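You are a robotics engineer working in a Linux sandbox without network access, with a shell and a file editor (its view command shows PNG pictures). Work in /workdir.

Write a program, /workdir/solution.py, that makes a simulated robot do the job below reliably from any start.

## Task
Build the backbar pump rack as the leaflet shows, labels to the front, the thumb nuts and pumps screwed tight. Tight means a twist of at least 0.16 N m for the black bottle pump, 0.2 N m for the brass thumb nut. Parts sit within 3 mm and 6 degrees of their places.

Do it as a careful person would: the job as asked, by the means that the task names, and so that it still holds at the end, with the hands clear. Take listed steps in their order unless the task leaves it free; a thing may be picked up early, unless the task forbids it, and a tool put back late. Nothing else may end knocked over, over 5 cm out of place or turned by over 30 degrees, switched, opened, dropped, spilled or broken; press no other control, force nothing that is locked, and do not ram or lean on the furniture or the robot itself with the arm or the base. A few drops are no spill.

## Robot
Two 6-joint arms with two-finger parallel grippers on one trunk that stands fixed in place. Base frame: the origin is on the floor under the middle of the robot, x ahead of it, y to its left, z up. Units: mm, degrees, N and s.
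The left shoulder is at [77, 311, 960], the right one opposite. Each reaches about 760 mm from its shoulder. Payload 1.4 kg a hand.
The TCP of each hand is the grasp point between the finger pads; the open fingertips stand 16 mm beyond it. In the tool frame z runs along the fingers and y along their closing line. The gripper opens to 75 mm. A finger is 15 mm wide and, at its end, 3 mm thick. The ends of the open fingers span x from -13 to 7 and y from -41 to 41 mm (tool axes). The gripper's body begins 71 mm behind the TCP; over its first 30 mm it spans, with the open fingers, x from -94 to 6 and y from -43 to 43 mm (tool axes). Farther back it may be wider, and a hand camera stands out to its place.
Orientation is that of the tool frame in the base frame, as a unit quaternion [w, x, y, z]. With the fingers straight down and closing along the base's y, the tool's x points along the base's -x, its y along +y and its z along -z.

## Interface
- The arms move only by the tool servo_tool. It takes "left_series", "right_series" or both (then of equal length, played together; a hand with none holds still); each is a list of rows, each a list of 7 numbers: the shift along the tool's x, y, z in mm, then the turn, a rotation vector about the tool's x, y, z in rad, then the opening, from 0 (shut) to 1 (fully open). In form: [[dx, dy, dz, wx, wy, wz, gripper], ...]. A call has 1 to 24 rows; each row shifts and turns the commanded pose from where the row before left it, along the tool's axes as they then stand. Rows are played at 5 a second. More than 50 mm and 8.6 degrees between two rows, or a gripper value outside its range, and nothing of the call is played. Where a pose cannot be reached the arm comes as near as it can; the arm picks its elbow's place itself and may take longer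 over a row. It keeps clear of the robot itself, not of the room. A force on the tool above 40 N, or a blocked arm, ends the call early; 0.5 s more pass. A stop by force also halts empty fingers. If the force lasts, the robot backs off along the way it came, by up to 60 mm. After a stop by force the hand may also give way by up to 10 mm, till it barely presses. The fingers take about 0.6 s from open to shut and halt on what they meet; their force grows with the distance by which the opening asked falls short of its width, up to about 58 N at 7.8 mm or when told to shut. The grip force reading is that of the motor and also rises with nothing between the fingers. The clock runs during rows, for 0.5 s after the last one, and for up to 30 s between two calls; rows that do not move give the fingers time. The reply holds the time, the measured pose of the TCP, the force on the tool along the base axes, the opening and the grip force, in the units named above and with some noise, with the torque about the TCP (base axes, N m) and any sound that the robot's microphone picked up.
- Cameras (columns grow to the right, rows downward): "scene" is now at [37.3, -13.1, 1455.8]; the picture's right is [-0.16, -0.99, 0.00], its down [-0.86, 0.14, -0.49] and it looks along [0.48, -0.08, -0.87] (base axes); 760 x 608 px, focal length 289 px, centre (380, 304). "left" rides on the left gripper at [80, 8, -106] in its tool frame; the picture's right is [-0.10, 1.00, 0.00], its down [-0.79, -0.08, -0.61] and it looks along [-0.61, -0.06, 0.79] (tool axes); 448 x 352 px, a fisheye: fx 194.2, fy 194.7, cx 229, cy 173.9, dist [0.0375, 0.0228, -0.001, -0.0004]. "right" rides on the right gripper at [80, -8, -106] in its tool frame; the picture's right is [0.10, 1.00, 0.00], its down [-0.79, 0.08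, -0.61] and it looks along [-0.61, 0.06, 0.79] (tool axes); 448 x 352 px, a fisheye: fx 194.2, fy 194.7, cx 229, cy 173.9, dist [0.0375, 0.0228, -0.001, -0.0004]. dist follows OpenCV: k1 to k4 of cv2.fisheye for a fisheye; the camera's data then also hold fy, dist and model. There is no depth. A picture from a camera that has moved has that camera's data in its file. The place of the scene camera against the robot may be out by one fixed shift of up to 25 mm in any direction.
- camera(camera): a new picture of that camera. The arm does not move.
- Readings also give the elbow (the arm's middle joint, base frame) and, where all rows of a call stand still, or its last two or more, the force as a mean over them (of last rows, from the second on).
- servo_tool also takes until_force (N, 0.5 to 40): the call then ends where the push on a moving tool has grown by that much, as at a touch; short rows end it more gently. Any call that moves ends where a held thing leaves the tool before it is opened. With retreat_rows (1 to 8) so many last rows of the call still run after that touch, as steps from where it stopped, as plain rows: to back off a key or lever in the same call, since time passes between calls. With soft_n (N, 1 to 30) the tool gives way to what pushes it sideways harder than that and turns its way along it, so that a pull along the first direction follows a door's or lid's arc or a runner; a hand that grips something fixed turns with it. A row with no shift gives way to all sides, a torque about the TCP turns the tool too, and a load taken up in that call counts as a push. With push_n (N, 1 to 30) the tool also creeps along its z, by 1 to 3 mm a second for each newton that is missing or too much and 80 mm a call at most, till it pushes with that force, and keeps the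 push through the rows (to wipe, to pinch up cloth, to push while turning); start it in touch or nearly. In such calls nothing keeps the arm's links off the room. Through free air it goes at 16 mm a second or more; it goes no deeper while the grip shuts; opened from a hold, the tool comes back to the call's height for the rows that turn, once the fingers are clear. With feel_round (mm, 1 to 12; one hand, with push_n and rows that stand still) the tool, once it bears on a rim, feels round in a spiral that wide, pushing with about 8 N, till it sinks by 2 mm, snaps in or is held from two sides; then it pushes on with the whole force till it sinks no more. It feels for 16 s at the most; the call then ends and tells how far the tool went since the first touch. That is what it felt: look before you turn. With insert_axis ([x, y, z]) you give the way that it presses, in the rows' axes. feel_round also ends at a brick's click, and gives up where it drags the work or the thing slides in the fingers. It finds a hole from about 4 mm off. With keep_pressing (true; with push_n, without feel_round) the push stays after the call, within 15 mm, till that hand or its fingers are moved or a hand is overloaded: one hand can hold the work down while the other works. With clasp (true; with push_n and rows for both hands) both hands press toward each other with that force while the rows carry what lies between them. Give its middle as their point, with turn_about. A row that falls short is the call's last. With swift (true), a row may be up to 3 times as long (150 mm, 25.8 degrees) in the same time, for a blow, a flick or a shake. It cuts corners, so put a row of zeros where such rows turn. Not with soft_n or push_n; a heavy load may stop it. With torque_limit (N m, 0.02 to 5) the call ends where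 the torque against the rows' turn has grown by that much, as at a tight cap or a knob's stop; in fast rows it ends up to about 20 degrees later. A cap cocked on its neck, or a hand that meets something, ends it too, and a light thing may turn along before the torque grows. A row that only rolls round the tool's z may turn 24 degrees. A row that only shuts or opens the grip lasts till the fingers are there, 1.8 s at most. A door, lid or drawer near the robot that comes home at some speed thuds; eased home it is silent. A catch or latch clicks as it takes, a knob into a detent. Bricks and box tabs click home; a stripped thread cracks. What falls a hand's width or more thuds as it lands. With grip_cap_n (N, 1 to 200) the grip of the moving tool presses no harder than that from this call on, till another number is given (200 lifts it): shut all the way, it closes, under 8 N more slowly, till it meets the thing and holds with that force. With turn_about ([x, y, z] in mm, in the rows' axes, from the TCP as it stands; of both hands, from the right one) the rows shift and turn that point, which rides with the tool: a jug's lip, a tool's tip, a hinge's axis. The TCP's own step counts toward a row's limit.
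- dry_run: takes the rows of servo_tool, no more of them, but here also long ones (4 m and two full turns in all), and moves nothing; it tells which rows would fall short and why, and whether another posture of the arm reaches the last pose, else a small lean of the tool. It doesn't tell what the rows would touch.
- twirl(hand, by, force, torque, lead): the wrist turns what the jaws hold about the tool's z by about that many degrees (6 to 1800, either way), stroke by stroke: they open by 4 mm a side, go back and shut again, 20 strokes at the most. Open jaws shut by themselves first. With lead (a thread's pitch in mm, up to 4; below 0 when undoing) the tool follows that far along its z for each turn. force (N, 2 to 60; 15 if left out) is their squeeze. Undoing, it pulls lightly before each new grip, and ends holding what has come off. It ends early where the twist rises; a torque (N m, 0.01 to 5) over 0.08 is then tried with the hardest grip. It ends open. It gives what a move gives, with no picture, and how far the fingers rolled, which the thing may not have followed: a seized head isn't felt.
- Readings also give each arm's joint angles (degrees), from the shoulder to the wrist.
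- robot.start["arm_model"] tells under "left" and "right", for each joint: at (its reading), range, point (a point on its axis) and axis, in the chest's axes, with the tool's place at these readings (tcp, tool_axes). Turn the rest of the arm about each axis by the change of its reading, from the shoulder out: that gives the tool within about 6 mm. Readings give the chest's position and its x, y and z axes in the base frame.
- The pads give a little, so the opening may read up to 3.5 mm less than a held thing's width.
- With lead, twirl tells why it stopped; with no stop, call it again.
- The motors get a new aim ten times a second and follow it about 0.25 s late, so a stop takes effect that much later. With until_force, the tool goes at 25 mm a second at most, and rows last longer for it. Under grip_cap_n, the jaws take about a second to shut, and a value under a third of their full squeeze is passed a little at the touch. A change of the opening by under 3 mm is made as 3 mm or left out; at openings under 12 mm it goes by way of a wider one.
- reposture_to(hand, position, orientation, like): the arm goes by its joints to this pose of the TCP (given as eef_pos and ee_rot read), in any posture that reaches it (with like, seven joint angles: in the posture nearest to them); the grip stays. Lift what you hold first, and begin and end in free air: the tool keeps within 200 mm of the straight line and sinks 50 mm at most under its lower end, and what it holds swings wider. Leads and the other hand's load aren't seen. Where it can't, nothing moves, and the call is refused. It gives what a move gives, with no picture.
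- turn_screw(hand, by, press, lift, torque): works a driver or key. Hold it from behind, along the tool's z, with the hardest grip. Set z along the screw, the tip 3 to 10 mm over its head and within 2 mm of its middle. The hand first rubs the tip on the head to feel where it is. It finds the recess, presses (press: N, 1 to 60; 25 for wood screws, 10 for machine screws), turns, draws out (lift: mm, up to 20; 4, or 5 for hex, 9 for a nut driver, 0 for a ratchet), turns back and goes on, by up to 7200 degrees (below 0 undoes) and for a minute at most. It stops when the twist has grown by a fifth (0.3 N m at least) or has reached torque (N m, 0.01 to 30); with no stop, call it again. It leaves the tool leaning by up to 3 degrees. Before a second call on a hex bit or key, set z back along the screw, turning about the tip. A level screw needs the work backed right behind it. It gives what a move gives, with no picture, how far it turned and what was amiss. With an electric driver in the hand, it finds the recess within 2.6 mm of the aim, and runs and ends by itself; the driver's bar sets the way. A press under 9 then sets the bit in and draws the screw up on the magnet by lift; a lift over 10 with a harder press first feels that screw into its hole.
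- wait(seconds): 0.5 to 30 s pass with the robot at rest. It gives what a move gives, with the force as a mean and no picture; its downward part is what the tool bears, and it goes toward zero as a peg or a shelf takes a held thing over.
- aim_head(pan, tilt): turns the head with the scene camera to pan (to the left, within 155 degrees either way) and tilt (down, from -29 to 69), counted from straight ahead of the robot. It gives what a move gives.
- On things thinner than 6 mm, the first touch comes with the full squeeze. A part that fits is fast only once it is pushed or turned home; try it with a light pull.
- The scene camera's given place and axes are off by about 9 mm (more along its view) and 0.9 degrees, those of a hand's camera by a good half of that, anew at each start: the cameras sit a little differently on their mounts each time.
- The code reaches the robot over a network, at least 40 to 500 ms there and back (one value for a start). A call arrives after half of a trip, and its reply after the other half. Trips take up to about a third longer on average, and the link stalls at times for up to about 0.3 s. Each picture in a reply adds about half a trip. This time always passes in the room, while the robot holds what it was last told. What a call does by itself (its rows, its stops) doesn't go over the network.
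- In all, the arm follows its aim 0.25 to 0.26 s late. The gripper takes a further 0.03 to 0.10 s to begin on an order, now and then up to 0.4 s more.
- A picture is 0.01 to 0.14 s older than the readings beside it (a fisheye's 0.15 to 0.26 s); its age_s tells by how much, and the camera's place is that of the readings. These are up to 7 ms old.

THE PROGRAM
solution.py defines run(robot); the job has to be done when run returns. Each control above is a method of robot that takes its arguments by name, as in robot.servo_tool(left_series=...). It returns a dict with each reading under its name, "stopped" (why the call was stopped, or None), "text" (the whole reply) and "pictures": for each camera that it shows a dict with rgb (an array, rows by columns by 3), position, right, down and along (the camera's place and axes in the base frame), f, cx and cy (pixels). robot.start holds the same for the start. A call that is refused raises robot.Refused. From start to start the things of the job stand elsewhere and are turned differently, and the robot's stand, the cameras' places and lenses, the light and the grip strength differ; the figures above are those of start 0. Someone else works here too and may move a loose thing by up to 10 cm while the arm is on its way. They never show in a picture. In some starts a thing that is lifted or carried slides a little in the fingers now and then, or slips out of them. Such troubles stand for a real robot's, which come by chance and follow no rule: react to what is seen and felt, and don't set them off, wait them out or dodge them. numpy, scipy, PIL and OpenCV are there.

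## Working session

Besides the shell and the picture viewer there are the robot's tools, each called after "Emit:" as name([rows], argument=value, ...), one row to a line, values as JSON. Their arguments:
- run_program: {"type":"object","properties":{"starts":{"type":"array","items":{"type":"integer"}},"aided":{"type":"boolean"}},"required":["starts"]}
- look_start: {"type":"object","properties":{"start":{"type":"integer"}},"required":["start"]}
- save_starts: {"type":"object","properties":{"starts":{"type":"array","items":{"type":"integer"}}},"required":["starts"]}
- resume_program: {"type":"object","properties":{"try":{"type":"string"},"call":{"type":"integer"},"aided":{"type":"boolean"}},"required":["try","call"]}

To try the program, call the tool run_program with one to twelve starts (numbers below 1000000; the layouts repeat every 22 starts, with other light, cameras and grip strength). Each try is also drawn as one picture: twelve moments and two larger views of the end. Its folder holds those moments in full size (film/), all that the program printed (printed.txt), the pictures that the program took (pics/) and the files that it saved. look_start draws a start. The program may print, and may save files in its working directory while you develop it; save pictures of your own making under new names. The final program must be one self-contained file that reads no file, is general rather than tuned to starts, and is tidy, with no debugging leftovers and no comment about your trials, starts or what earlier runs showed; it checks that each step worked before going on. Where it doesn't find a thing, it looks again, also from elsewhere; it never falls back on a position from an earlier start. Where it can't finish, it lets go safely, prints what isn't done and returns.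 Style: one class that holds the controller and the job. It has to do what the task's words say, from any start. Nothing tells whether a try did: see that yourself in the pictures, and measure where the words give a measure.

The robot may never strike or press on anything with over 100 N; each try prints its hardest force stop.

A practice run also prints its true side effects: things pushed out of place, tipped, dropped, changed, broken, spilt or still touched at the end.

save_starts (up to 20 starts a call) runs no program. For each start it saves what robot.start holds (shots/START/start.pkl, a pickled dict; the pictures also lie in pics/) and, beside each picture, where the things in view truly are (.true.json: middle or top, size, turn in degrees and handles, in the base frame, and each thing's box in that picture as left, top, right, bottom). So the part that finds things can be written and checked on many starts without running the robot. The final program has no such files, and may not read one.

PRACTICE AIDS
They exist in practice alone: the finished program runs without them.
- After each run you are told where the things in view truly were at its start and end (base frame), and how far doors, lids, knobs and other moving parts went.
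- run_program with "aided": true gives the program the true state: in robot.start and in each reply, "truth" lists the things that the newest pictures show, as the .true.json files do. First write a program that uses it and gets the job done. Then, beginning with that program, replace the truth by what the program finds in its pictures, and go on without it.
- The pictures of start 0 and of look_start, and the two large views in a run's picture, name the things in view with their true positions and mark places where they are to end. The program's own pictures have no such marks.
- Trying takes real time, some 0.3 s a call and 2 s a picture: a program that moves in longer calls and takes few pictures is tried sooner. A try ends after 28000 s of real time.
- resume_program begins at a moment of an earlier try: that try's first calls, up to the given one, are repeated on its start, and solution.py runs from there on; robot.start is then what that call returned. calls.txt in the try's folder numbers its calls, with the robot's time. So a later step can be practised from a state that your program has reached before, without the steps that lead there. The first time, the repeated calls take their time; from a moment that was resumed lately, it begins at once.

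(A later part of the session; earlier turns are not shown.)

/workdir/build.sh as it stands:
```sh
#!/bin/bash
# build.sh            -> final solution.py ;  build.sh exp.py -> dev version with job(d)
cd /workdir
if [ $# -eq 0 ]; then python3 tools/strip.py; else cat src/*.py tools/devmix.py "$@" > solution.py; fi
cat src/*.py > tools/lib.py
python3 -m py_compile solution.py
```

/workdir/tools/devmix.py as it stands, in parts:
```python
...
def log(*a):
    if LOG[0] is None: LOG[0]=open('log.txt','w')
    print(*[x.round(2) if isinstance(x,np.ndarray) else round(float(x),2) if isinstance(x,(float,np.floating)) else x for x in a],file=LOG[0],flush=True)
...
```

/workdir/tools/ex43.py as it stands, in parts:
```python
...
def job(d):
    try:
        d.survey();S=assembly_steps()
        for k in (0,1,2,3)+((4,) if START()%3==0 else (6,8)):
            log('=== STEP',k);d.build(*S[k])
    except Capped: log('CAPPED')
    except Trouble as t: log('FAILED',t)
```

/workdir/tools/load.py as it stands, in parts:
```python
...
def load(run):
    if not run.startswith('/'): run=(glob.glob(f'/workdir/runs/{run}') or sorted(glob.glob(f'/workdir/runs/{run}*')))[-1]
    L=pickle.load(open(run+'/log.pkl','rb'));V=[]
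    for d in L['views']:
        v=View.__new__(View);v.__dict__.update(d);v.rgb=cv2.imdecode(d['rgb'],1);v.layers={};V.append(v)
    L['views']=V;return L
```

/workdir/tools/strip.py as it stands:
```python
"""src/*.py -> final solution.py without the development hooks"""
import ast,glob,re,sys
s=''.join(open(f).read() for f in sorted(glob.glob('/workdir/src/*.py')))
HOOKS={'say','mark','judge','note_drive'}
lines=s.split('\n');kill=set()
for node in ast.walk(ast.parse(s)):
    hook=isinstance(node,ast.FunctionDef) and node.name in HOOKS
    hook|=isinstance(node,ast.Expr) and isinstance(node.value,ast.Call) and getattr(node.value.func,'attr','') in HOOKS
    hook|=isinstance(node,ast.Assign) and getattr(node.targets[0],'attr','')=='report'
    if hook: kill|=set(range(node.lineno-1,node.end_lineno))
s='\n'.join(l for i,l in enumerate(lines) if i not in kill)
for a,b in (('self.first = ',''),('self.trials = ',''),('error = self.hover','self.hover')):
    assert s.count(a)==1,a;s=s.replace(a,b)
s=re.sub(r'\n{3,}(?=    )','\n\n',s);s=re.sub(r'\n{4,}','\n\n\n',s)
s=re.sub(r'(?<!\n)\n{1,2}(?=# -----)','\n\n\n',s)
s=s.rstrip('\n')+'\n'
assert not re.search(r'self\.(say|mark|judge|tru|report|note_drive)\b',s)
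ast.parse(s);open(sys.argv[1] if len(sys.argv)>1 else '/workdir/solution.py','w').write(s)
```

```bash
cd /workdir; for r in 69 79; do echo "== $r"; awk '/STEP 6/,0' runs/043_start$r/log.txt | grep -E "STEP|plan |touched|rocked|twisted|pulled|entered|TROUBLE|sweep|ERR" | cut -c1-140 | head -48; done; echo; echo 042; grep -h -c "" /dev/null; for r in runs/042_start*; do awk '/STEP 6/,/STEP 9/' $r/log.txt | grep -E "entered|pulled" | awk '{ if ($3=="entered") printf "[in %s] ", $4; else printf "%s:%s ", $4,$5 } END{print ""}'; done
```

```text
== 69
=== STEP 6
175 330 plan pump 3 left [ 5.88  8.89 25.28 49.71] -7.97 55.0 32.0
   ERR pump 3 [ 0.7 -0.1  1.6] tilt 2 0.1 az -9 rack [524.0, 15.0, 801.0] -90.0
   ERR pump 3 [ 0.5  1.4 -1.3] tilt 2 0.2 az -9 rack [524.0, 15.0, 801.0] -90.0
204 392 touched 0 [-0.7  0. ] 0.2 [-0.23 -0.43 -0.95] [-0.11  1.04 -0.02 -0.27 -0.1  -0.06]
   ERR pump 3 [0.9 0.3 1.1] tilt 1 1.4 az -9 rack [524.0, 15.0, 801.0] -90.0
221 416 touched 1 [-0.7  0. ] 2.21 [-2.63 -0.29 -3.94] [ 0.02  0.43 -0.15 -0.73  0.36 -0.13]
222 418 rocked -0.35 [-0.25 -2.45 -1.15] [ 0.13  1.01 -1.07 -0.11  0.7   0.46]
223 420 twisted [ 0.98  1.34 -0.34]
224 422 pulled 9.5 3.97 [2.9, -1.9, -2.2]
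225 423 pulled 14 7.19 [-2.2, 1.0, -2.7]
   ERR pump 3 [ 0.1 -0.2  1.5] tilt 1 0.4 az -11 rack [524.0, 15.0, 801.0] -90.0
231 432 touched 2 [-2.26  0.  ] 0.32 [-1.68 -0.3  -1.72] [-0.04  0.7  -0.4  -0.83  0.51 -0.11]
   ERR pump 3 [ 0.1 -0.1  1.2] tilt 1 0.4 az -11 rack [524.0, 15.0, 801.0] -90.0
255 464 touched 3 [0.86 0.  ] 2.34 [-1.55  0.73 -2.67] [ 0.01  0.61 -0.84 -0.62  1.07 -0.23]
256 466 rocked 0.92 [ 3.42 -0.5   6.59] [ 0.06  1.07 -0.63 -0.25  0.26  0.4 ]
257 468 twisted [ 1.23 -1.52  4.55]
258 470 pulled 9.5 7.79 [2.7, -2.7, -2.1]
259 471 pulled 14 14.83 [0.0, -0.7, -3.4]
   ERR pump 3 [-0.7  0.2  1.4] tilt 2 1.7 az -10 rack [524.0, 15.0, 801.0] -90.0
273 495 touched 4 [-0.7  1.2] 0.75 [ 0.52  1.05 -3.9 ] [-0.08  0.63 -0.35  0.23  0.25 -0.01]
274 498 rocked -0.26 [-0.68 -0.42 -0.32] [ 0.17  1.57 -1.46  1.04  0.85  0.59]
275 500 twisted [-0.07  0.36  0.14]
276 501 pulled 9.5 5.28 [4.0, -3.0, -3.4]
277 502 pulled 14 9.51 [0.6, -1.8, -3.2]
   ERR pump 3 [0.2 0.1 1.1] tilt 1 1.2 az -9 rack [524.0, 15.0, 801.0] -90.0
290 524 touched 5 [-0.7 -1.2] 3.25 [ 0.49  2.6  -4.05] [ 0.    0.61 -0.41 -0.31 -0.28  0.13]
291 526 rocked -0.48 [ 0.22 -0.52 -0.09] [ 0.29  1.48 -1.46  0.25  0.31  0.97]
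292 529 twisted [ 0.66  1.73 -0.25]
293 530 pulled 9.5 6.31 [3.1, -3.3, -3.4]
294 531 pulled 14 10.16 [4.9, -2.7, -3.1]
   ERR pump 3 [-0.   0.   0.8] tilt 2 2.1 az -8 rack [524.0, 15.0, 801.0] -90.0
309 556 touched 6 [-0.7  0. ] 1.57 [ 0.02  1.02 -3.46] [-0.    0.79 -0.53 -1.15 -0.35  0.41]
310 558 rocked -0.21 [ 1.67  0.82 -0.5 ] [ 0.39  1.22 -1.21 -0.41 -0.4   1.47]
311 561 twisted [1.46 1.53 0.66]
312 562 pulled 9.5 5.05 [-3.9, 1.8, -2.7]
313 563 pulled 14 8.24 [-0.3, 0.9, -2.9]
   ERR pump 3 [ 0.2 -0.2  1.4] tilt 2 2.3 az -9 rack [524.0, 15.0, 801.0] -90.0
329 590 touched 7 [-2.26  0.  ] 2.26 [ 0.87  1.35 -0.78] [ 0.22  0.91 -0.6  -0.18 -0.63  0.57]
   ERR pump 3 [-0.1 -0.4  1.4] tilt 1 1.2 az -10 rack [524.0, 15.0, 801.0] -90.0
343 613 touched 8 [0.86 0.  ] 2.72 [-0.24  2.33 -3.84] [ 0.23  0.59 -0.66 -0.77 -0.37  0.69]
344 615 rocked -0.01 [ 1.63  0.39 -0.73] [ 0.48  0.77 -0.54 -1.17 -0.8   1.39]
345 618 twisted [ 0.15 -0.08  0.6 ]
346 619 pulled 9.5 5.02 [0.0, 0.1, -3.7]
347 620 pulled 14 12.85 [3.4, -0.7, -3.1]
   ERR pump 3 [-0.2 -0.1  1.4] tilt 2 1.9 az -8 rack [524.0, 15.0, 801.0] -90.0
360 641 touched 9 [-0.7  1.2] 1.96 [ 1.65  3.21 -2.62] [ 0.21  0.74 -0.56 -0.6  -0.75  0.82]
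361 643 rocked -0.21 [ 2.   -4.21  3.51] [ 0.51  1.17 -0.81  0.46 -0.08  0.59]
== 79
=== STEP 6
192 377 plan pump 3 left [ 5.44  8.7  18.4  51.03] -7.49 55.0 32.0
   ERR pump 3 [ 0.4 -0.7  0.9] tilt 2 0.3 az -10 rack [524.0, 15.0, 801.0] -90.0
   ERR pump 3 [1.  0.8 1.9] tilt 1 0.3 az -9 rack [524.0, 15.0, 801.0] -90.0
218 437 touched 0 [-0.7  0. ] 0.26 [-1.21 -0.28 -1.88] [-0.17  1.33 -0.57  0.28  0.07  0.06]
219 439 rocked -0.07 [ 1.49 -1.67 -2.91] [ 0.39  1.24 -1.1   0.99  1.05  0.05]
220 442 twisted [ 0.2  -0.07 -0.37]
221 443 pulled 9.5 3.57 [-0.6, 0.4, -2.6]
222 444 pulled 14 6.53 [-0.1, -1.0, -3.6]
   ERR pump 3 [0.8 0.1 1.3] tilt 0 2.2 az -10 rack [524.0, 15.0, 801.0] -90.0
229 457 touched 1 [-0.7  0. ] 0.28 [-0.25 -0.55  1.38] [-0.02  1.39 -0.55  0.33  0.05  0.04]
   ERR pump 3 [-0.6  0.3  1.1] tilt 1 1.3 az -8 rack [524.0, 15.0, 801.0] -90.0
236 467 touched 2 [-2.26  0.  ] 0.6 [-1.2   0.05  0.18] [-0.    1.05 -0.14 -0.07  0.18 -0.02]
   ERR pump 3 [ 0.2 -0.4  1.1] tilt 0 0.4 az -8 rack [524.0, 15.0, 801.0] -90.0
240 473 touched 3 [0.86 0.  ] 0.25 [ 0.7  -1.39  0.56] [-0.18  1.15 -0.32  0.23  0.2  -0.02]
   ERR pump 3 [ 0.1 -0.2  1.1] tilt 1 1.0 az -9 rack [524.0, 15.0, 801.0] -90.0
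246 483 touched 4 [-0.7  1.2] 0.46 [-0.13  1.16 -2.99] [-0.    0.85 -0.47  0.3   0.11 -0.06]
247 486 rocked 0.03 [ 0.75 -1.33 -2.21] [ 0.21  0.88 -0.77  0.41  0.7   0.25]
248 488 twisted [0.77 0.24 1.19]
249 490 pulled 9.5 3.09 [-2.2, -0.5, -3.5]
250 491 pulled 14 8.33 [1.3, -1.3, -2.2]
   ERR pump 3 [0.1 0.4 1.5] tilt 1 1.4 az -9 rack [524.0, 15.0, 801.0] -90.0
263 515 touched 5 [-0.7 -1.2] 1.01 [-0.09 -0.09 -0.71] [-0.    1.01 -0.4   0.37 -0.08  0.09]
   ERR pump 3 [0.2 0.1 1.8] tilt 1 1.1 az -9 rack [524.0, 15.0, 801.0] -90.0
275 535 touched 6 [-0.7  0. ] 1.37 [-1.57  0.87  0.07] [-0.    1.05 -0.72 -0.08 -0.06  0.4 ]
   ERR pump 3 [0.3 0.4 1.7] tilt 2 1.8 az -8 rack [524.0, 15.0, 801.0] -90.0
287 556 touched 7 [-2.26  0.  ] 1.64 [-0.35 -2.34  3.32] [-0.03  1.16 -0.4   0.01 -0.21  0.03]
   ERR pump 3 [-1.3  0.1  1.9] tilt 3 3.2 az -7 rack [524.0, 15.0, 801.0] -90.0
298 576 touched 8 [0.86 0.  ] 0.82 [ 1.91 -0.24  1.17] [ 0.03  1.46 -0.5   0.27  0.01 -0.18]
   ERR pump 3 [-1.5  0.2  1.2] tilt 4 2.1 az -7 rack [524.0, 15.0, 801.0] -90.0
304 585 touched 9 [-0.7  1.2] 0.37 [-0.5   1.29 -2.51] [-0.07  1.04 -0.34  0.18 -0.17 -0.2 ]
305 587 rocked 0.09 [ 3.05 -2.06  3.12] [ 0.21  1.44 -0.91  1.52  0.05  0.4 ]
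306 590 twisted [0.87 0.14 0.14]
307 591 pulled 9.5 7.55 [1.5, -1.7, -1.7]
308 592 pulled 14 13.87 [-0.5, 0.6, -2.5]
   ERR pump 3 [-2.2  0.5  1.6] tilt 2 0.1 az -10 rack [524.0, 15.0, 801.0] -90.0
317 610 touched 10 [-0.7 -1.2] 0.59 [-1.22 -0.87 -3.52] [-0.11  1.07 -0.36  0.13 -0.02 -0.18]
318 612 rocked 0.18 [ 2.13 -1.31  0.38] [ 0.36  1.49 -0.93  1.05  0.61 -0.14]
319 614 twisted [ 0.53 -0.48 -0.92]
320 616 pulled 9.5 4.75 [0.2, -0.5, -3.5]
321 617 pulled 14 9.37 [4.2, -2.6, -3.2]
   ERR pump 3 [-2.1  0.5  1.3] tilt 1 0.2 az -10 rack [524.0, 15.0, 801.0] -90.0
330 634 touched 11 [-2.26 -1.2 ] 0.1 [-1.98 -1.21 -0.73] [-0.06  1.41 -0.84  0.76  0.03 -0.13]
   ERR pump 3 [-1.1 -0.4  0.9] tilt 0 0.9 az -9 rack [524.0, 15.0, 801.0] -90.0
334 640 touched 12 [-2.26  1.2 ] 0.45 [-1.89  0.88 -0.84] [-0.01  1.37 -0.64  0.52  0.02 -0.21]
   ERR pump 3 [-2.  -0.   1.3] tilt 1 1.8 az -8 rack [524.0, 15.0, 801.0] -90.0
339 648 touched 13 [0.86 1.2 ] 0.29 [ 1.14  0.8  -1.31] [ 0.12  1.3  -0.68  0.61  0.08 -0.18]
340 650 rocked -0.43 [ 0.47 -2.43 -2.55] [ 0.3   1.02 -0.27  0.33  1.11  0.19]

042
0
9.5:2.51 [in 0] 9.5:3.79 14:3.83 [in 0] 9.5:2.28 [in 0] 
9.5:1.9 [in 0] 9.5:2.13 [in 0] 9.5:2.49 [in 0] 
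9.5:1.16 [in 0] 9.5:0.84 [in 0] 9.5:2.51 [in 0] 
9.5:2.73 [in 0] 9.5:2.68 [in 0] 9.5:2.93 [in 0] 
9.5:1.3 [in 0] 9.5:2.3 [in 0] 9.5:1.78 [in 0] 
9.5:2.18 [in 0] 9.5:2.11 [in 0] 9.5:2.14 [in 0] 
9.5:1.06 [in 0] 9.5:1.63 [in 0] 9.5:1.65 [in 0] 
9.5:1.61 [in 0] 9.5:1.53 [in 0] 9.5:2.24 [in 0] 
9.5:1.87 [in 0] 9.5:1.86 [in 0] 9.5:1.71 [in 0] 
9.5:3.87 14:3.53 [in 0] 9.5:2.3 [in 0] 9.5:2.62 [in 0] 
9.5:2.98 [in 0] 9.5:2.73 [in 0] 9.5:2.58 [in 0] 
9.5:2.95 [in 0] 9.5:2.56 [in 0] 9.5:2.69 [in 0] 
```

```bash
cd /workdir/tools; cat > z10.py <<'EOF'
import pickle,glob,re,numpy as np
G={}
for run in sorted(glob.glob('/workdir/runs/042_start*')):
    L=pickle.load(open(run+'/log.pkl','rb'));C=L['calls']
    for a,b in zip(C,C[1:]):
        if 'torque_limit' in b[2] and not b[3]['stopped']:
            h='left' if 'left_series' in b[2] else 'right'
            G.setdefault(b[2]['torque_limit'],[]).append((a[3][h+'_wrist_torque'][2],b[3][h+'_wrist_torque'][2]))
for k,v in G.items():
    v=np.array(v);g=v[:,1]-v[:,0];print('limit',k,'free strokes',len(v),'before',v[:,0].mean().round(2),'after',v[:,1].mean().round(2),'growth mean',g.mean().round(2),'share over limit',(g>k).mean().round(2))
EOF
python3 z10.py
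```

```text
limit 0.32 free strokes 398 before -0.03 after 0.07 growth mean 0.1 share over limit 0.01
limit 0.27 free strokes 397 before -0.02 after 0.09 growth mean 0.11 share over limit 0.0
```

```bash
cd /workdir
sed -e 's/^CAP=900/CAP=560/' -e 's/for k in (0,1,2,3)+((4,) if START()%3==0 else (6,8)):/for k in (3,4+int(d.parts["nut 1"].pose[0,3])%2):/' tools/ex43.py > tools/ex44.py; tail -9 tools/ex44.py; ./build.sh tools/ex44.py
```

```text
    d.circle(hand,poses,op,first)
Dev.mark=mark
def job(d):
    try:
        d.survey();S=assembly_steps()
        for k in (3,4+int(d.parts["nut 1"].pose[0,3])%2):
            log('=== STEP',k);d.build(*S[k])
    except Capped: log('CAPPED')
    except Trouble as t: log('FAILED',t)
```

Emit:
run_program(starts=[69,78,79,83,73], aided=true)

```text
start 69: the program ran to its end; ended at 489 s after 247 calls; force stops 0; side effects: none; picture: runs/044_start69/film.png
truly, at the start (base frame, mm): purple backbar bottle middle [731.0, 281.0, 801.0], turned -17.0 degrees; purple name tag middle [378.0, 24.0, 763.0], turned -71.0 degrees; orange backbar bottle middle [348.0, 343.0, 801.0], turned -158.0 degrees; orange name tag middle [401.0, -44.0, 763.0], turned -71.0 degrees; green backbar bottle middle [653.0, 270.0, 801.0], turned -155.0 degrees; green name tag middle [355.0, 92.0, 763.0], turned -71.0 degrees; white keeper plate middle [502.0, -180.0, 756.0], turned -5.0 degrees; black drip pan middle [515.0, -383.0, 748.0], turned 177.0 degrees; steel drip grate middle [550.0, -306.0, 752.0], turned -2.0 degrees; black bottle pump middle [429.0, 298.0, 816.0], turned -90.0 degrees; black bottle pump middle [504.0, 298.0, 816.0], turned -90.0 degrees; black bottle pump middle [579.0, 298.0, 816.0],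 turned -90.0 degrees; brass thumb nut middle [349.0, -248.0, 746.0], turned 33.0 degrees; brass thumb nut middle [377.0, -360.0, 746.0], turned -100.0 degrees; wooden tag holder middle [378.0, 24.0, 748.0], turned -71.0 degrees; small yellow t-shirt middle [488.0, 608.0, 770.0], its own corners (two of the hem, then the upper outer ends) [[472.0, 643.0, 748.0], [470.0, 616.0, 741.0], [402.0, 551.0, 741.0], [588.0, 637.0, 741.0]], the middle of its top edge [513.0, 566.0, 741.0], 21% lying open
truly, at the end (base frame, mm): purple backbar bottle middle [731.0, 281.0, 801.0], turned -17.0 degrees; purple name tag middle [378.0, 24.0, 763.0], turned -71.0 degrees; orange backbar bottle middle [348.0, 343.0, 801.0], turned -158.0 degrees; orange name tag middle [401.0, -44.0, 763.0], turned -71.0 degrees; green backbar bottle middle [653.0, 270.0, 801.0], turned -155.0 degrees; green name tag middle [355.0, 92.0, 763.0], turned -71.0 degrees; white keeper plate middle [567.0, 15.0, 850.0], turned 90.0 degrees; black drip pan middle [515.0, -383.0, 748.0], turned 177.0 degrees; steel drip grate middle [550.0, -306.0, 752.0], turned -2.0 degrees; black bottle pump middle [429.0, 298.0, 816.0], turned -90.0 degrees; black bottle pump middle [504.0, 298.0, 816.0], turned -90.0 degrees; black bottle pump middle [579.0, 298.0, 816.0], turned -90.0 degrees; brass thumb nut middle [566.0, -109.0, 859.0], turned -11.0 degrees; brass thumb nut middle [377.0, -360.0, 746.0], turned -100.0 degrees; wooden plate rest middle [502.0, -180.0, 747.0], turned -95.0 degrees; steel pump rack middle [524.0, 14.0, 801.0], turned -90.0 degrees

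start 78: the program ran to its end; ended at 562 s after 301 calls; force stops 0; side effects: none; picture: runs/044_start78/film.png
truly, at the start (base frame, mm): purple backbar bottle middle [662.0, 368.0, 801.0], turned 113.0 degrees; purple name tag middle [346.0, 48.0, 763.0], turned -89.0 degrees; orange backbar bottle middle [304.0, 422.0, 801.0], turned 61.0 degrees; orange name tag middle [347.0, -24.0, 763.0], turned -89.0 degrees; green backbar bottle middle [347.0, 213.0, 801.0], turned 163.0 degrees; green name tag middle [345.0, 120.0, 763.0], turned -89.0 degrees; white keeper plate middle [467.0, -127.0, 756.0], turned -7.0 degrees; black drip pan middle [509.0, -344.0, 748.0], turned -6.0 degrees; steel drip grate middle [507.0, -252.0, 752.0], turned -6.0 degrees; black bottle pump middle [379.0, 348.0, 816.0], turned -90.0 degrees; black bottle pump middle [454.0, 348.0, 816.0], turned -90.0 degrees; black bottle pump middle [529.0, 348.0, 816.0], turned -90.0 degrees; brass thumb nut middle [292.0, -115.0, 746.0], turned 21.0 degrees; brass thumb nut middle [344.0, -269.0, 746.0], turned -55.0 degrees; small yellow t-shirt middle [438.0, 658.0, 770.0], its own corners (two of the hem, then the upper outer ends) [[422.0, 693.0, 748.0], [420.0, 666.0, 741.0], [352.0, 601.0, 741.0], [538.0, 687.0, 741.0]], the middle of its top edge [463.0, 616.0, 741.0], 21% lying open; wooden plate rest middle [467.0, -127.0, 747.0], turned -97.0 degrees
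truly, at the end (base frame, mm): purple backbar bottle middle [662.0, 368.0, 801.0], turned 113.0 degrees; purple name tag middle [346.0, 48.0, 763.0], turned -89.0 degrees; orange backbar bottle middle [304.0, 422.0, 801.0], turned 61.0 degrees; orange name tag middle [347.0, -24.0, 763.0], turned -89.0 degrees; green backbar bottle middle [347.0, 213.0, 801.0], turned 163.0 degrees; green name tag middle [345.0, 120.0, 763.0], turned -89.0 degrees; white keeper plate middle [515.0, 64.0, 850.0], turned 89.0 degrees; black drip pan middle [509.0, -344.0, 748.0], turned -6.0 degrees; steel drip grate middle [507.0, -252.0, 752.0], turned -6.0 degrees; black bottle pump middle [379.0, 348.0, 816.0], turned -90.0 degrees; black bottle pump middle [454.0, 348.0, 816.0], turned -90.0 degrees; black bottle pump middle [529.0, 348.0, 816.0], turned -90.0 degrees; brass thumb nut middle [292.0, -115.0, 746.0], turned 21.0 degrees; brass thumb nut middle [514.0, -60.0, 859.0], turned 47.0 degrees; wooden plate rest middle [467.0, -127.0, 747.0], turned -97.0 degrees; steel pump rack middle [472.0, 64.0, 801.0], turned -91.0 degrees

start 79: the program ran to its end; ended at 522 s after 232 calls; force stops 0; side effects: none; picture: runs/044_start79/film.png
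truly, at the start (base frame, mm): purple backbar bottle middle [581.0, 200.0, 801.0], turned -176.0 degrees; purple name tag middle [378.0, 48.0, 763.0], turned -81.0 degrees; orange backbar bottle middle [753.0, 249.0, 801.0], turned -90.0 degrees; orange name tag middle [389.0, -23.0, 763.0], turned -81.0 degrees; green backbar bottle middle [356.0, 267.0, 801.0], turned 14.0 degrees; green name tag middle [366.0, 119.0, 763.0], turned -81.0 degrees; white keeper plate middle [511.0, -185.0, 756.0], turned 2.0 degrees; black drip pan middle [549.0, -311.0, 748.0], turned -170.0 degrees; steel drip grate middle [559.0, -389.0, 752.0], turned -180.0 degrees; black bottle pump middle [429.0, 298.0, 816.0], turned -90.0 degrees; black bottle pump middle [504.0, 298.0, 816.0], turned -90.0 degrees; black bottle pump middle [579.0, 298.0, 816.0], turned -90.0 degrees; brass thumb nut middle [345.0, -233.0, 746.0], turned 2.0 degrees; brass thumb nut middle [399.0, -274.0, 746.0], turned -88.0 degrees; wooden tag holder middle [378.0, 48.0, 748.0], turned -81.0 degrees; wooden plate rest middle [511.0, -185.0, 747.0], turned -88.0 degrees
truly, at the end (base frame, mm): purple backbar bottle middle [581.0, 200.0, 801.0], turned -176.0 degrees; purple name tag middle [378.0, 48.0, 763.0], turned -81.0 degrees; orange backbar bottle middle [753.0, 249.0, 801.0], turned -90.0 degrees; orange name tag middle [389.0, -23.0, 763.0], turned -81.0 degrees; green backbar bottle middle [356.0, 267.0, 801.0], turned 14.0 degrees; green name tag middle [366.0, 119.0, 763.0], turned -81.0 degrees; white keeper plate middle [568.0, 14.0, 850.0], turned 90.0 degrees; black drip pan middle [549.0, -311.0, 748.0], turned -170.0 degrees; steel drip grate middle [559.0, -389.0, 752.0],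 turned -180.0 degrees; black bottle pump middle [429.0, 298.0, 816.0], turned -90.0 degrees; black bottle pump middle [504.0, 298.0, 816.0], turned -90.0 degrees; black bottle pump middle [579.0, 298.0, 816.0], turned -90.0 degrees; brass thumb nut middle [345.0, -233.0, 746.0], turned 2.0 degrees; brass thumb nut middle [568.0, -108.0, 859.0], turned 1.0 degrees; wooden plate rest middle [511.0, -185.0, 747.0], turned -88.0 degrees; steel pump rack middle [524.0, 14.0, 801.0], turned -90.0 degrees

start 83: the program ran to its end; ended at 559 s after 259 calls; force stops 0; side effects: none; picture: runs/044_start83/film.png
truly, at the start (base frame, mm): purple backbar bottle middle [583.0, 177.0, 801.0], turned -85.0 degrees; purple name tag middle [386.0, 25.0, 763.0], turned -96.0 degrees; orange backbar bottle middle [663.0, 290.0, 801.0], turned -178.0 degrees; orange name tag middle [378.0, -46.0, 763.0], turned -96.0 degrees; green backbar bottle middle [355.0, 264.0, 801.0], turned -76.0 degrees; green name tag middle [394.0, 97.0, 763.0], turned -96.0 degrees; white keeper plate middle [509.0, -238.0, 756.0], turned 1.0 degrees; black drip pan middle [530.0, -303.0, 748.0], turned 0.0 degrees; steel drip grate middle [547.0, -389.0, 752.0], turned -15.0 degrees; black bottle pump middle [429.0, 248.0, 816.0], turned -90.0 degrees; black bottle pump middle [504.0, 248.0, 816.0], turned -90.0 degrees; black bottle pump middle [579.0, 248.0, 816.0], turned -90.0 degrees; brass thumb nut middle [369.0, -180.0, 746.0], turned -119.0 degrees; brass thumb nut middle [419.0, -388.0, 746.0], turned -94.0 degrees; wooden tag holder middle [386.0, 25.0, 748.0], turned -96.0 degrees; small yellow t-shirt middle [488.0, 558.0, 770.0], its own corners (two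 of the hem, then the upper outer ends) [[472.0, 593.0, 748.0], [470.0, 566.0, 741.0], [402.0, 501.0, 741.0], [588.0, 587.0, 741.0]], the middle of its top edge [513.0, 516.0, 741.0], 21% lying open
truly, at the end (base frame, mm): purple backbar bottle middle [583.0, 177.0, 801.0], turned -85.0 degrees; purple name tag middle [386.0, 25.0, 763.0], turned -96.0 degrees; orange backbar bottle middle [663.0, 290.0, 801.0], turned -178.0 degrees; orange name tag middle [378.0, -46.0, 763.0], turned -96.0 degrees; green backbar bottle middle [355.0, 264.0, 801.0], turned -76.0 degrees; green name tag middle [394.0, 97.0, 763.0], turned -96.0 degrees; white keeper plate middle [567.0, -36.0, 850.0], turned 90.0 degrees; black drip pan middle [530.0, -303.0, 748.0], turned 0.0 degrees; steel drip grate middle [547.0, -389.0, 752.0], turned -15.0 degrees; black bottle pump middle [429.0, 248.0, 816.0], turned -90.0 degrees; black bottle pump middle [504.0, 248.0, 816.0], turned -90.0 degrees; black bottle pump middle [579.0, 248.0, 816.0], turned -90.0 degrees; brass thumb nut middle [369.0, -180.0, 746.0], turned -119.0 degrees; brass thumb nut middle [566.0, -159.0, 859.0], turned -85.0 degrees; wooden plate rest middle [509.0, -238.0, 747.0], turned -89.0 degrees; steel pump rack middle [523.0, -35.0, 801.0], turned -90.0 degrees

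start 73: the program ran to its end; ended at 477 s after 231 calls; force stops 0; side effects: none; picture: runs/044_start73/film.png
truly, at the start (base frame, mm): purple backbar bottle middle [512.0, 245.0, 801.0], turned -6.0 degrees; purple name tag middle [433.0, 49.0, 763.0], turned -103.0 degrees; orange backbar bottle middle [740.0, 381.0, 801.0], turned -129.0 degrees; orange name tag middle [417.0, -21.0, 763.0], turned -103.0 degrees; green backbar bottle middle [411.0, 222.0, 801.0], turned -129.0 degrees; green name tag middle [449.0, 119.0, 763.0], turned -103.0 degrees; white keeper plate middle [531.0, -126.0, 756.0], turned -5.0 degrees; black drip pan middle [575.0, -200.0, 748.0], turned 2.0 degrees; steel drip grate middle [591.0, -307.0, 752.0], turned 20.0 degrees; black bottle pump middle [479.0, 348.0, 816.0], turned -90.0 degrees; black bottle pump middle [554.0, 348.0, 816.0], turned -90.0 degrees; black bottle pump middle [629.0, 348.0, 816.0], turned -90.0 degrees; brass thumb nut middle [436.0, -187.0, 746.0], turned -97.0 degrees; brass thumb nut middle [429.0, -301.0, 746.0], turned -80.0 degrees; small yellow t-shirt middle [538.0, 658.0, 770.0], its own corners (two of the hem, then the upper outer ends) [[522.0, 693.0, 748.0], [520.0, 666.0, 741.0], [452.0, 601.0, 741.0], [638.0, 687.0, 741.0]], the middle of its top edge [563.0, 616.0, 741.0], 21% lying open
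truly, at the end (base frame, mm): purple backbar bottle middle [512.0, 245.0, 801.0], turned -6.0 degrees; purple name tag middle [433.0, 49.0, 763.0], turned -103.0 degrees; orange backbar bottle middle [740.0, 381.0, 801.0], turned -129.0 degrees; orange name tag middle [417.0, -21.0, 763.0], turned -103.0 degrees; green backbar bottle middle [411.0, 222.0, 801.0], turned -129.0 degrees; green name tag middle [449.0, 119.0, 763.0], turned -103.0 degrees; white keeper plate middle [617.0, 65.0, 850.0], turned -90.0 degrees; black drip pan middle [575.0, -200.0, 748.0], turned 2.0 degrees; steel drip grate middle [591.0, -307.0, 752.0], turned 20.0 degrees; black bottle pump middle [479.0, 348.0, 816.0], turned -90.0 degrees; black bottle pump middle [554.0, 348.0, 816.0], turned -90.0 degrees; black bottle pump middle [629.0, 348.0, 816.0], turned -90.0 degrees; brass thumb nut middle [616.0, 189.0, 859.0], turned -51.0 degrees; brass thumb nut middle [429.0, -301.0, 746.0], turned -80.0 degrees; steel pump rack middle [574.0, 65.0, 801.0], turned -90.0 degrees; leaflet middle [806.0, 77.0, 873.0], turned -89.0 degrees
```

```bash
cd /workdir; for r in runs/044_start*; do echo "== $r"; grep -E "STEP|UNDO|TROUBLE|FAILED|CAPPED" $r/log.txt | cut -c1-150 | head -14; grep "stroke turned" $r/log.txt | tail -3; done
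```

```text
== runs/044_start69
=== STEP 3
=== STEP 5
UNDO nut 1 gripped 24.7 <566 -109 859 y-25 t0>
UNDO nut 1 limit 0.2 tool 0.43 tq -0.04 <566 -109 859 y-25 t0> the right arm stopped in row 3 (right hand): the torque grew by the amount 
UNDO nut 1 limit 0.26 tool 1.56 tq -0.01 <566 -109 859 y-24 t0> the right arm stopped in row 4 (right hand): the torque grew by the amount 
UNDO nut 1 limit 0.32 tool 15.02 tq -0.12 <566 -109 859 y-11 t0> None
216 443 stroke turned 135.33 False
223 455 stroke turned 116.05 True
230 464 stroke turned 1.23 True
== runs/044_start73
=== STEP 3
=== STEP 4
UNDO nut 1 gripped 24.6 <616 189 859 y-63 t0>
UNDO nut 1 limit 0.2 tool -0.11 tq 0.0 <616 189 859 y-63 t0> the left arm stopped in row 4 (left hand): the torque grew by the amount as
UNDO nut 1 limit 0.26 tool -0.07 tq 0.0 <616 189 859 y-63 t0> the left arm stopped in row 3 (left hand): the torque grew by the amount as
UNDO nut 1 limit 0.32 tool 0.2 tq -0.02 <616 189 859 y-63 t0> the left arm stopped in row 3 (left hand): the torque grew by the amount as
UNDO nut 1 limit 0.45 tool 13.2 tq -0.21 <616 189 859 y-51 t0> None
196 427 stroke turned 112.03 False
202 436 stroke turned 5.8 True
210 447 stroke turned 0 True
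== runs/044_start78
=== STEP 3
=== STEP 5
UNDO nut 2 gripped 24.1 <514 -60 859 y34 t0>
UNDO nut 2 limit 0.2 tool 4.22 tq 0.0 <514 -60 859 y34 t0> the right arm stopped in row 10 (right hand): the torque grew by the amount
UNDO nut 2 limit 0.26 tool 5.17 tq -0.03 <514 -60 859 y35 t0> the right arm stopped in row 4 (right hand): the torque grew by the amount 
UNDO nut 2 limit 0.32 tool 18.42 tq -0.13 <514 -60 859 y47 t0> None
CAPPED
271 512 stroke turned 134.63 False
278 525 stroke turned 125.17 True
285 535 stroke turned 21.19 True
== runs/044_start79
=== STEP 3
=== STEP 5
79 176 TROUBLE the nut 2 is not where it was
UNDO nut 2 gripped 24.6 <568 -108 859 y1 t0>
UNDO nut 2 limit 0.2 tool 13.53 tq -0.13 <568 -108 859 y1 t0> None
209 477 stroke turned 135.36 False
216 492 stroke turned 117.82 True
223 502 stroke turned 13.18 True
== runs/044_start83
=== STEP 3
61 133 TROUBLE the right arm stopped in row 4 (right hand): the held thing left the tool; the commanded pose is now the measured one
=== STEP 5
UNDO nut 2 gripped 24.2 <566 -159 859 y-99 t0>
UNDO nut 2 limit 0.2 tool 0.04 tq -0.06 <566 -159 859 y-99 t0> the right arm stopped in row 3 (right hand): the torque grew by the amount 
UNDO nut 2 limit 0.26 tool 0.15 tq -0.05 <566 -159 859 y-99 t0> the right arm stopped in row 4 (right hand): the torque grew by the amount 
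UNDO nut 2 limit 0.32 tool 0.32 tq -0.09 <566 -159 859 y-98 t0> the right arm stopped in row 4 (right hand): the torque grew by the amount 
UNDO nut 2 limit 0.45 tool 13.75 tq -0.16 <566 -159 859 y-85 t0> None
226 513 stroke turned 134.04 False
231 521 stroke turned 0 True
238 530 stroke turned 0 True
```

```bash
cd /workdir
python3 tools/strip.py /tmp/final_try.py; cat > /tmp/unused.py <<'EOF'
import ast,re,sys
s=open(sys.argv[1]).read();t=ast.parse(s)
names=[n.id for n in ast.walk(t) if isinstance(n,ast.Name) and isinstance(n.ctx,ast.Load)]+[n.attr for n in ast.walk(t) if isinstance(n,ast.Attribute) and isinstance(n.ctx,ast.Load)]
for n in ast.walk(t):
    if isinstance(n,(ast.FunctionDef,ast.ClassDef)) and n.name not in names and not n.name.startswith('__'): print('unused def',n.name,n.lineno)
    if isinstance(n,ast.Attribute) and isinstance(n.ctx,ast.Store) and n.attr not in names: print('unused attr',n.attr,n.lineno)
    if isinstance(n,ast.FunctionDef):
        ld={x.id for x in ast.walk(n) if isinstance(x,ast.Name) and isinstance(x.ctx,ast.Load)}
        for x in ast.walk(n):
            if isinstance(x,ast.Name) and isinstance(x.ctx,ast.Store) and x.id not in ld and x.id!='_': print('unused local',n.name,x.id,x.lineno)
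        for a in n.args.args:
            if a.arg not in ld and a.arg!='self': print('unused arg',n.name,a.arg)
for n in t.body:
    if isinstance(n,ast.Assign):
        for x in ast.walk(n.targets[0]):
            if isinstance(x,ast.Name) and x.id not in names: print('unused const',x.id)
print('longest',max(map(len,s.split('\n'))),'over 140:',sum(len(l)>140 for l in s.split('\n')))
print([n.name for n in t.body if isinstance(n,ast.ClassDef)])
EOF
python3 /tmp/unused.py /tmp/final_try.py; grep -n -i -E "truth|open\(|pickle|print\(|trial[s]? (showed|run)|start [0-9]|debug|todo" /tmp/final_try.py; grep -n "#" /tmp/final_try.py | grep -v "# ---" | sed 's/^\([0-9]*\):.*# /\1: /'; awk 'length>140{print NR": "length}' /tmp/final_try.py; sed -n '/def screw/,/def room_round/p' /tmp/final_try.py
```

```text
unused def on_level 243
unused arg set_support views
unused local survey score 1570
longest 153 over 140: 5
['View', 'Shape', 'Part', 'Field', 'Handling', 'Trouble', 'Stopped', 'Friction', 'RackBuilder']
1535:            self.find_print(best, views)
1546:    def find_print(self, part, views):
2271:        self.find_print(part, views)
2428:            print(f"Stopped: {trouble}. Not done: {', '.join(names[0].rstrip(' 1') for names, _, _ in steps)}.")
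2430:            print("The rack is built.")
106: the first keeps the arm off the robot's chest
108: how far a joint trails its command, going back
109: and forth
110: how far from its aim it comes to rest
111: the way that it needs to end one move like another
114: degrees per N m
115: the joints' zeros
116: the camera's seat
117: the shoulder's seat
354: in place of a radius: the edge of something printed on its first face
365: a piece of another colour
366: points on the print on its front and back, plain points beside them, and how much paler the print is at least
452: The parts' frames lie under their middles, with the axes of the rack when they are in place:
453: x to the back, y to the left, z up.
563: z, least and most x, thickness
620: pixels by which a bright face eats into a black one
968: the middle of the fingers' pads; a tilted finger ends about 10 lower
972: A point of a part for the middle of the pads, the azimuths of the tool, the part's width there, how much
973: wider the fingers open, a penalty, by how much the whole hand leans about the part's y, and how far the
974: pads go past the point.
1069: How much a part has to stand out by its colour where only some of its edges are seen.
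1077: by which a thread is started
1078: by which a tight pump stays short of where its thread took
1079: what one more change of grip takes from a plan's worth
1080: and what it takes if a finger may brush something
1081: between the grips round a part
1082: open fingers go round a part this much higher, over its neighbours
1083: Turns of a nozzle from where it is reckoned, and their odds: a passing finger pushes it back rather than on.
1086: how far one picture's camera may be from where it is reckoned
1087: how far a part may have shifted in the rack since the last picture
1135: Where each hand takes its first pictures: bearing from the rack's, distance, height, azimuth, tilt, roll.
1139: By how much a hand may be lifted and drawn back on its way.
1242: only a row of zeros waits for the fingers
1243: as fine as the robot takes them
1277: the arm may still be on its way
1685: a part's play in its seat has to be seen again and again
1695: too little of the rack shows to locate it by
1783: not every side shows a part well
1795: the fingertips go down to what a flat part lies on
1988: a stroke has to take the nozzle past a finger, and one has to be left at the end
954: 142
993: 153
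2103: 142
2160: 144
2353: 144
    def screw(self, name):
        """Turns a part that has taken its thread, stroke by stroke, till it has twice met its torque at the thread's end."""
        part, how = self.parts[name], HANDLING[kind_of(name)]
        hand, grips = self.sweep(name, self.parts[part.host].pose @ part.seat)
        self.tried.append(Plan(f"turning {name}", hand, grips[len(grips) // 2], *[None] * 4))

        def ring():
            part.pose = self.place_of(part)
            return shift(*part.pose[:3, 3]) @ grips

        front, width = np.abs(grips[:, 1, 2]).argmin(), how.widths[0]
        aside = max(np.clip([front + 5, front - 5], 0, len(grips) - 1), key=lambda index: abs(index - front))
        room = clearance([Part("gripper", gripper_shape(OPEN, 3), np.eye(4))], RAISED @ ring(), self.others(name))
        openings = np.where((ndimage.minimum_filter1d(room, 7) > 2.5) & bool(how.tail), OPEN, self.free_opening(name))
        self.use(hand)
        self.opening[hand] = openings[front]
        self.travel(hand, RAISED @ ring()[front] @ shift(z=-32))
        self.glide(hand, RAISED @ ring()[front], 5)
        stops = misses = 0
        for count in range(int(2 * how.turns * 360 / STEP / (len(grips) - 1)) + 10):
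            if how.tail and (stops or misses):
                scores = NOZZLE_ODDS
                for index in (aside, front):
                    self.circle(hand, ring(), openings, index)
                    view = self.sight(hand, part.host)
                    scores = scores + self.nozzle_scores(Part(name, part.shape, self.place_of(part)), view)
                part.to_go += NOZZLE_TURNS[scores.argmax()]
                self.follow_nozzle(part, view)
            elif stops or misses or count % 3 == 0 or how.tail and part.to_go < 200:
                if count:
                    self.circle(hand, ring(), openings, front)
                view = self.sight(hand, part.host)
                if how.tail:
                    self.follow_nozzle(part, view)
            poses = ring()
            if stops >= 2 and part.to_go < (450 if not how.tail else 25 if stops > 2 else SHORTFALL + 3.5):
                return self.withdraw(hand)
            if stops == 4:
                break
            first = first_grip(poses, part.pose) if how.tail else 0
            self.circle(hand, poses, openings, first, width + 12)
            self.settle(hand, poses[first], PAD, 2.5)
            self.set_opening(hand, 0, grip_cap_n=how.force)
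            misses = (misses + 1) * (not width - 4.5 < self.gap(hand) < width + 1)
            if misses >= 3 and self.gap(hand) < width:
                self.built.remove(name)
                self.lost[name] = self.parts.pop(name).pose
                raise Trouble(f"the {name} is not on its thread")
            if misses == 0 or misses > 1 and self.gap(hand) > width:
                angle = 45 if stops else max(part.to_go, 0) + 105 / how.pitch
                angle, stopped = self.twist(hand, poses[first:][:int(angle / STEP) + 1], how)
                part.to_go, stops = part.to_go - angle, (stops + 1) * stopped
        raise Trouble(f"the {name} doesn't get tight")

    # -------------------------------------------------------------- leaving a part for a new grip

    def room_round(self, name):
```

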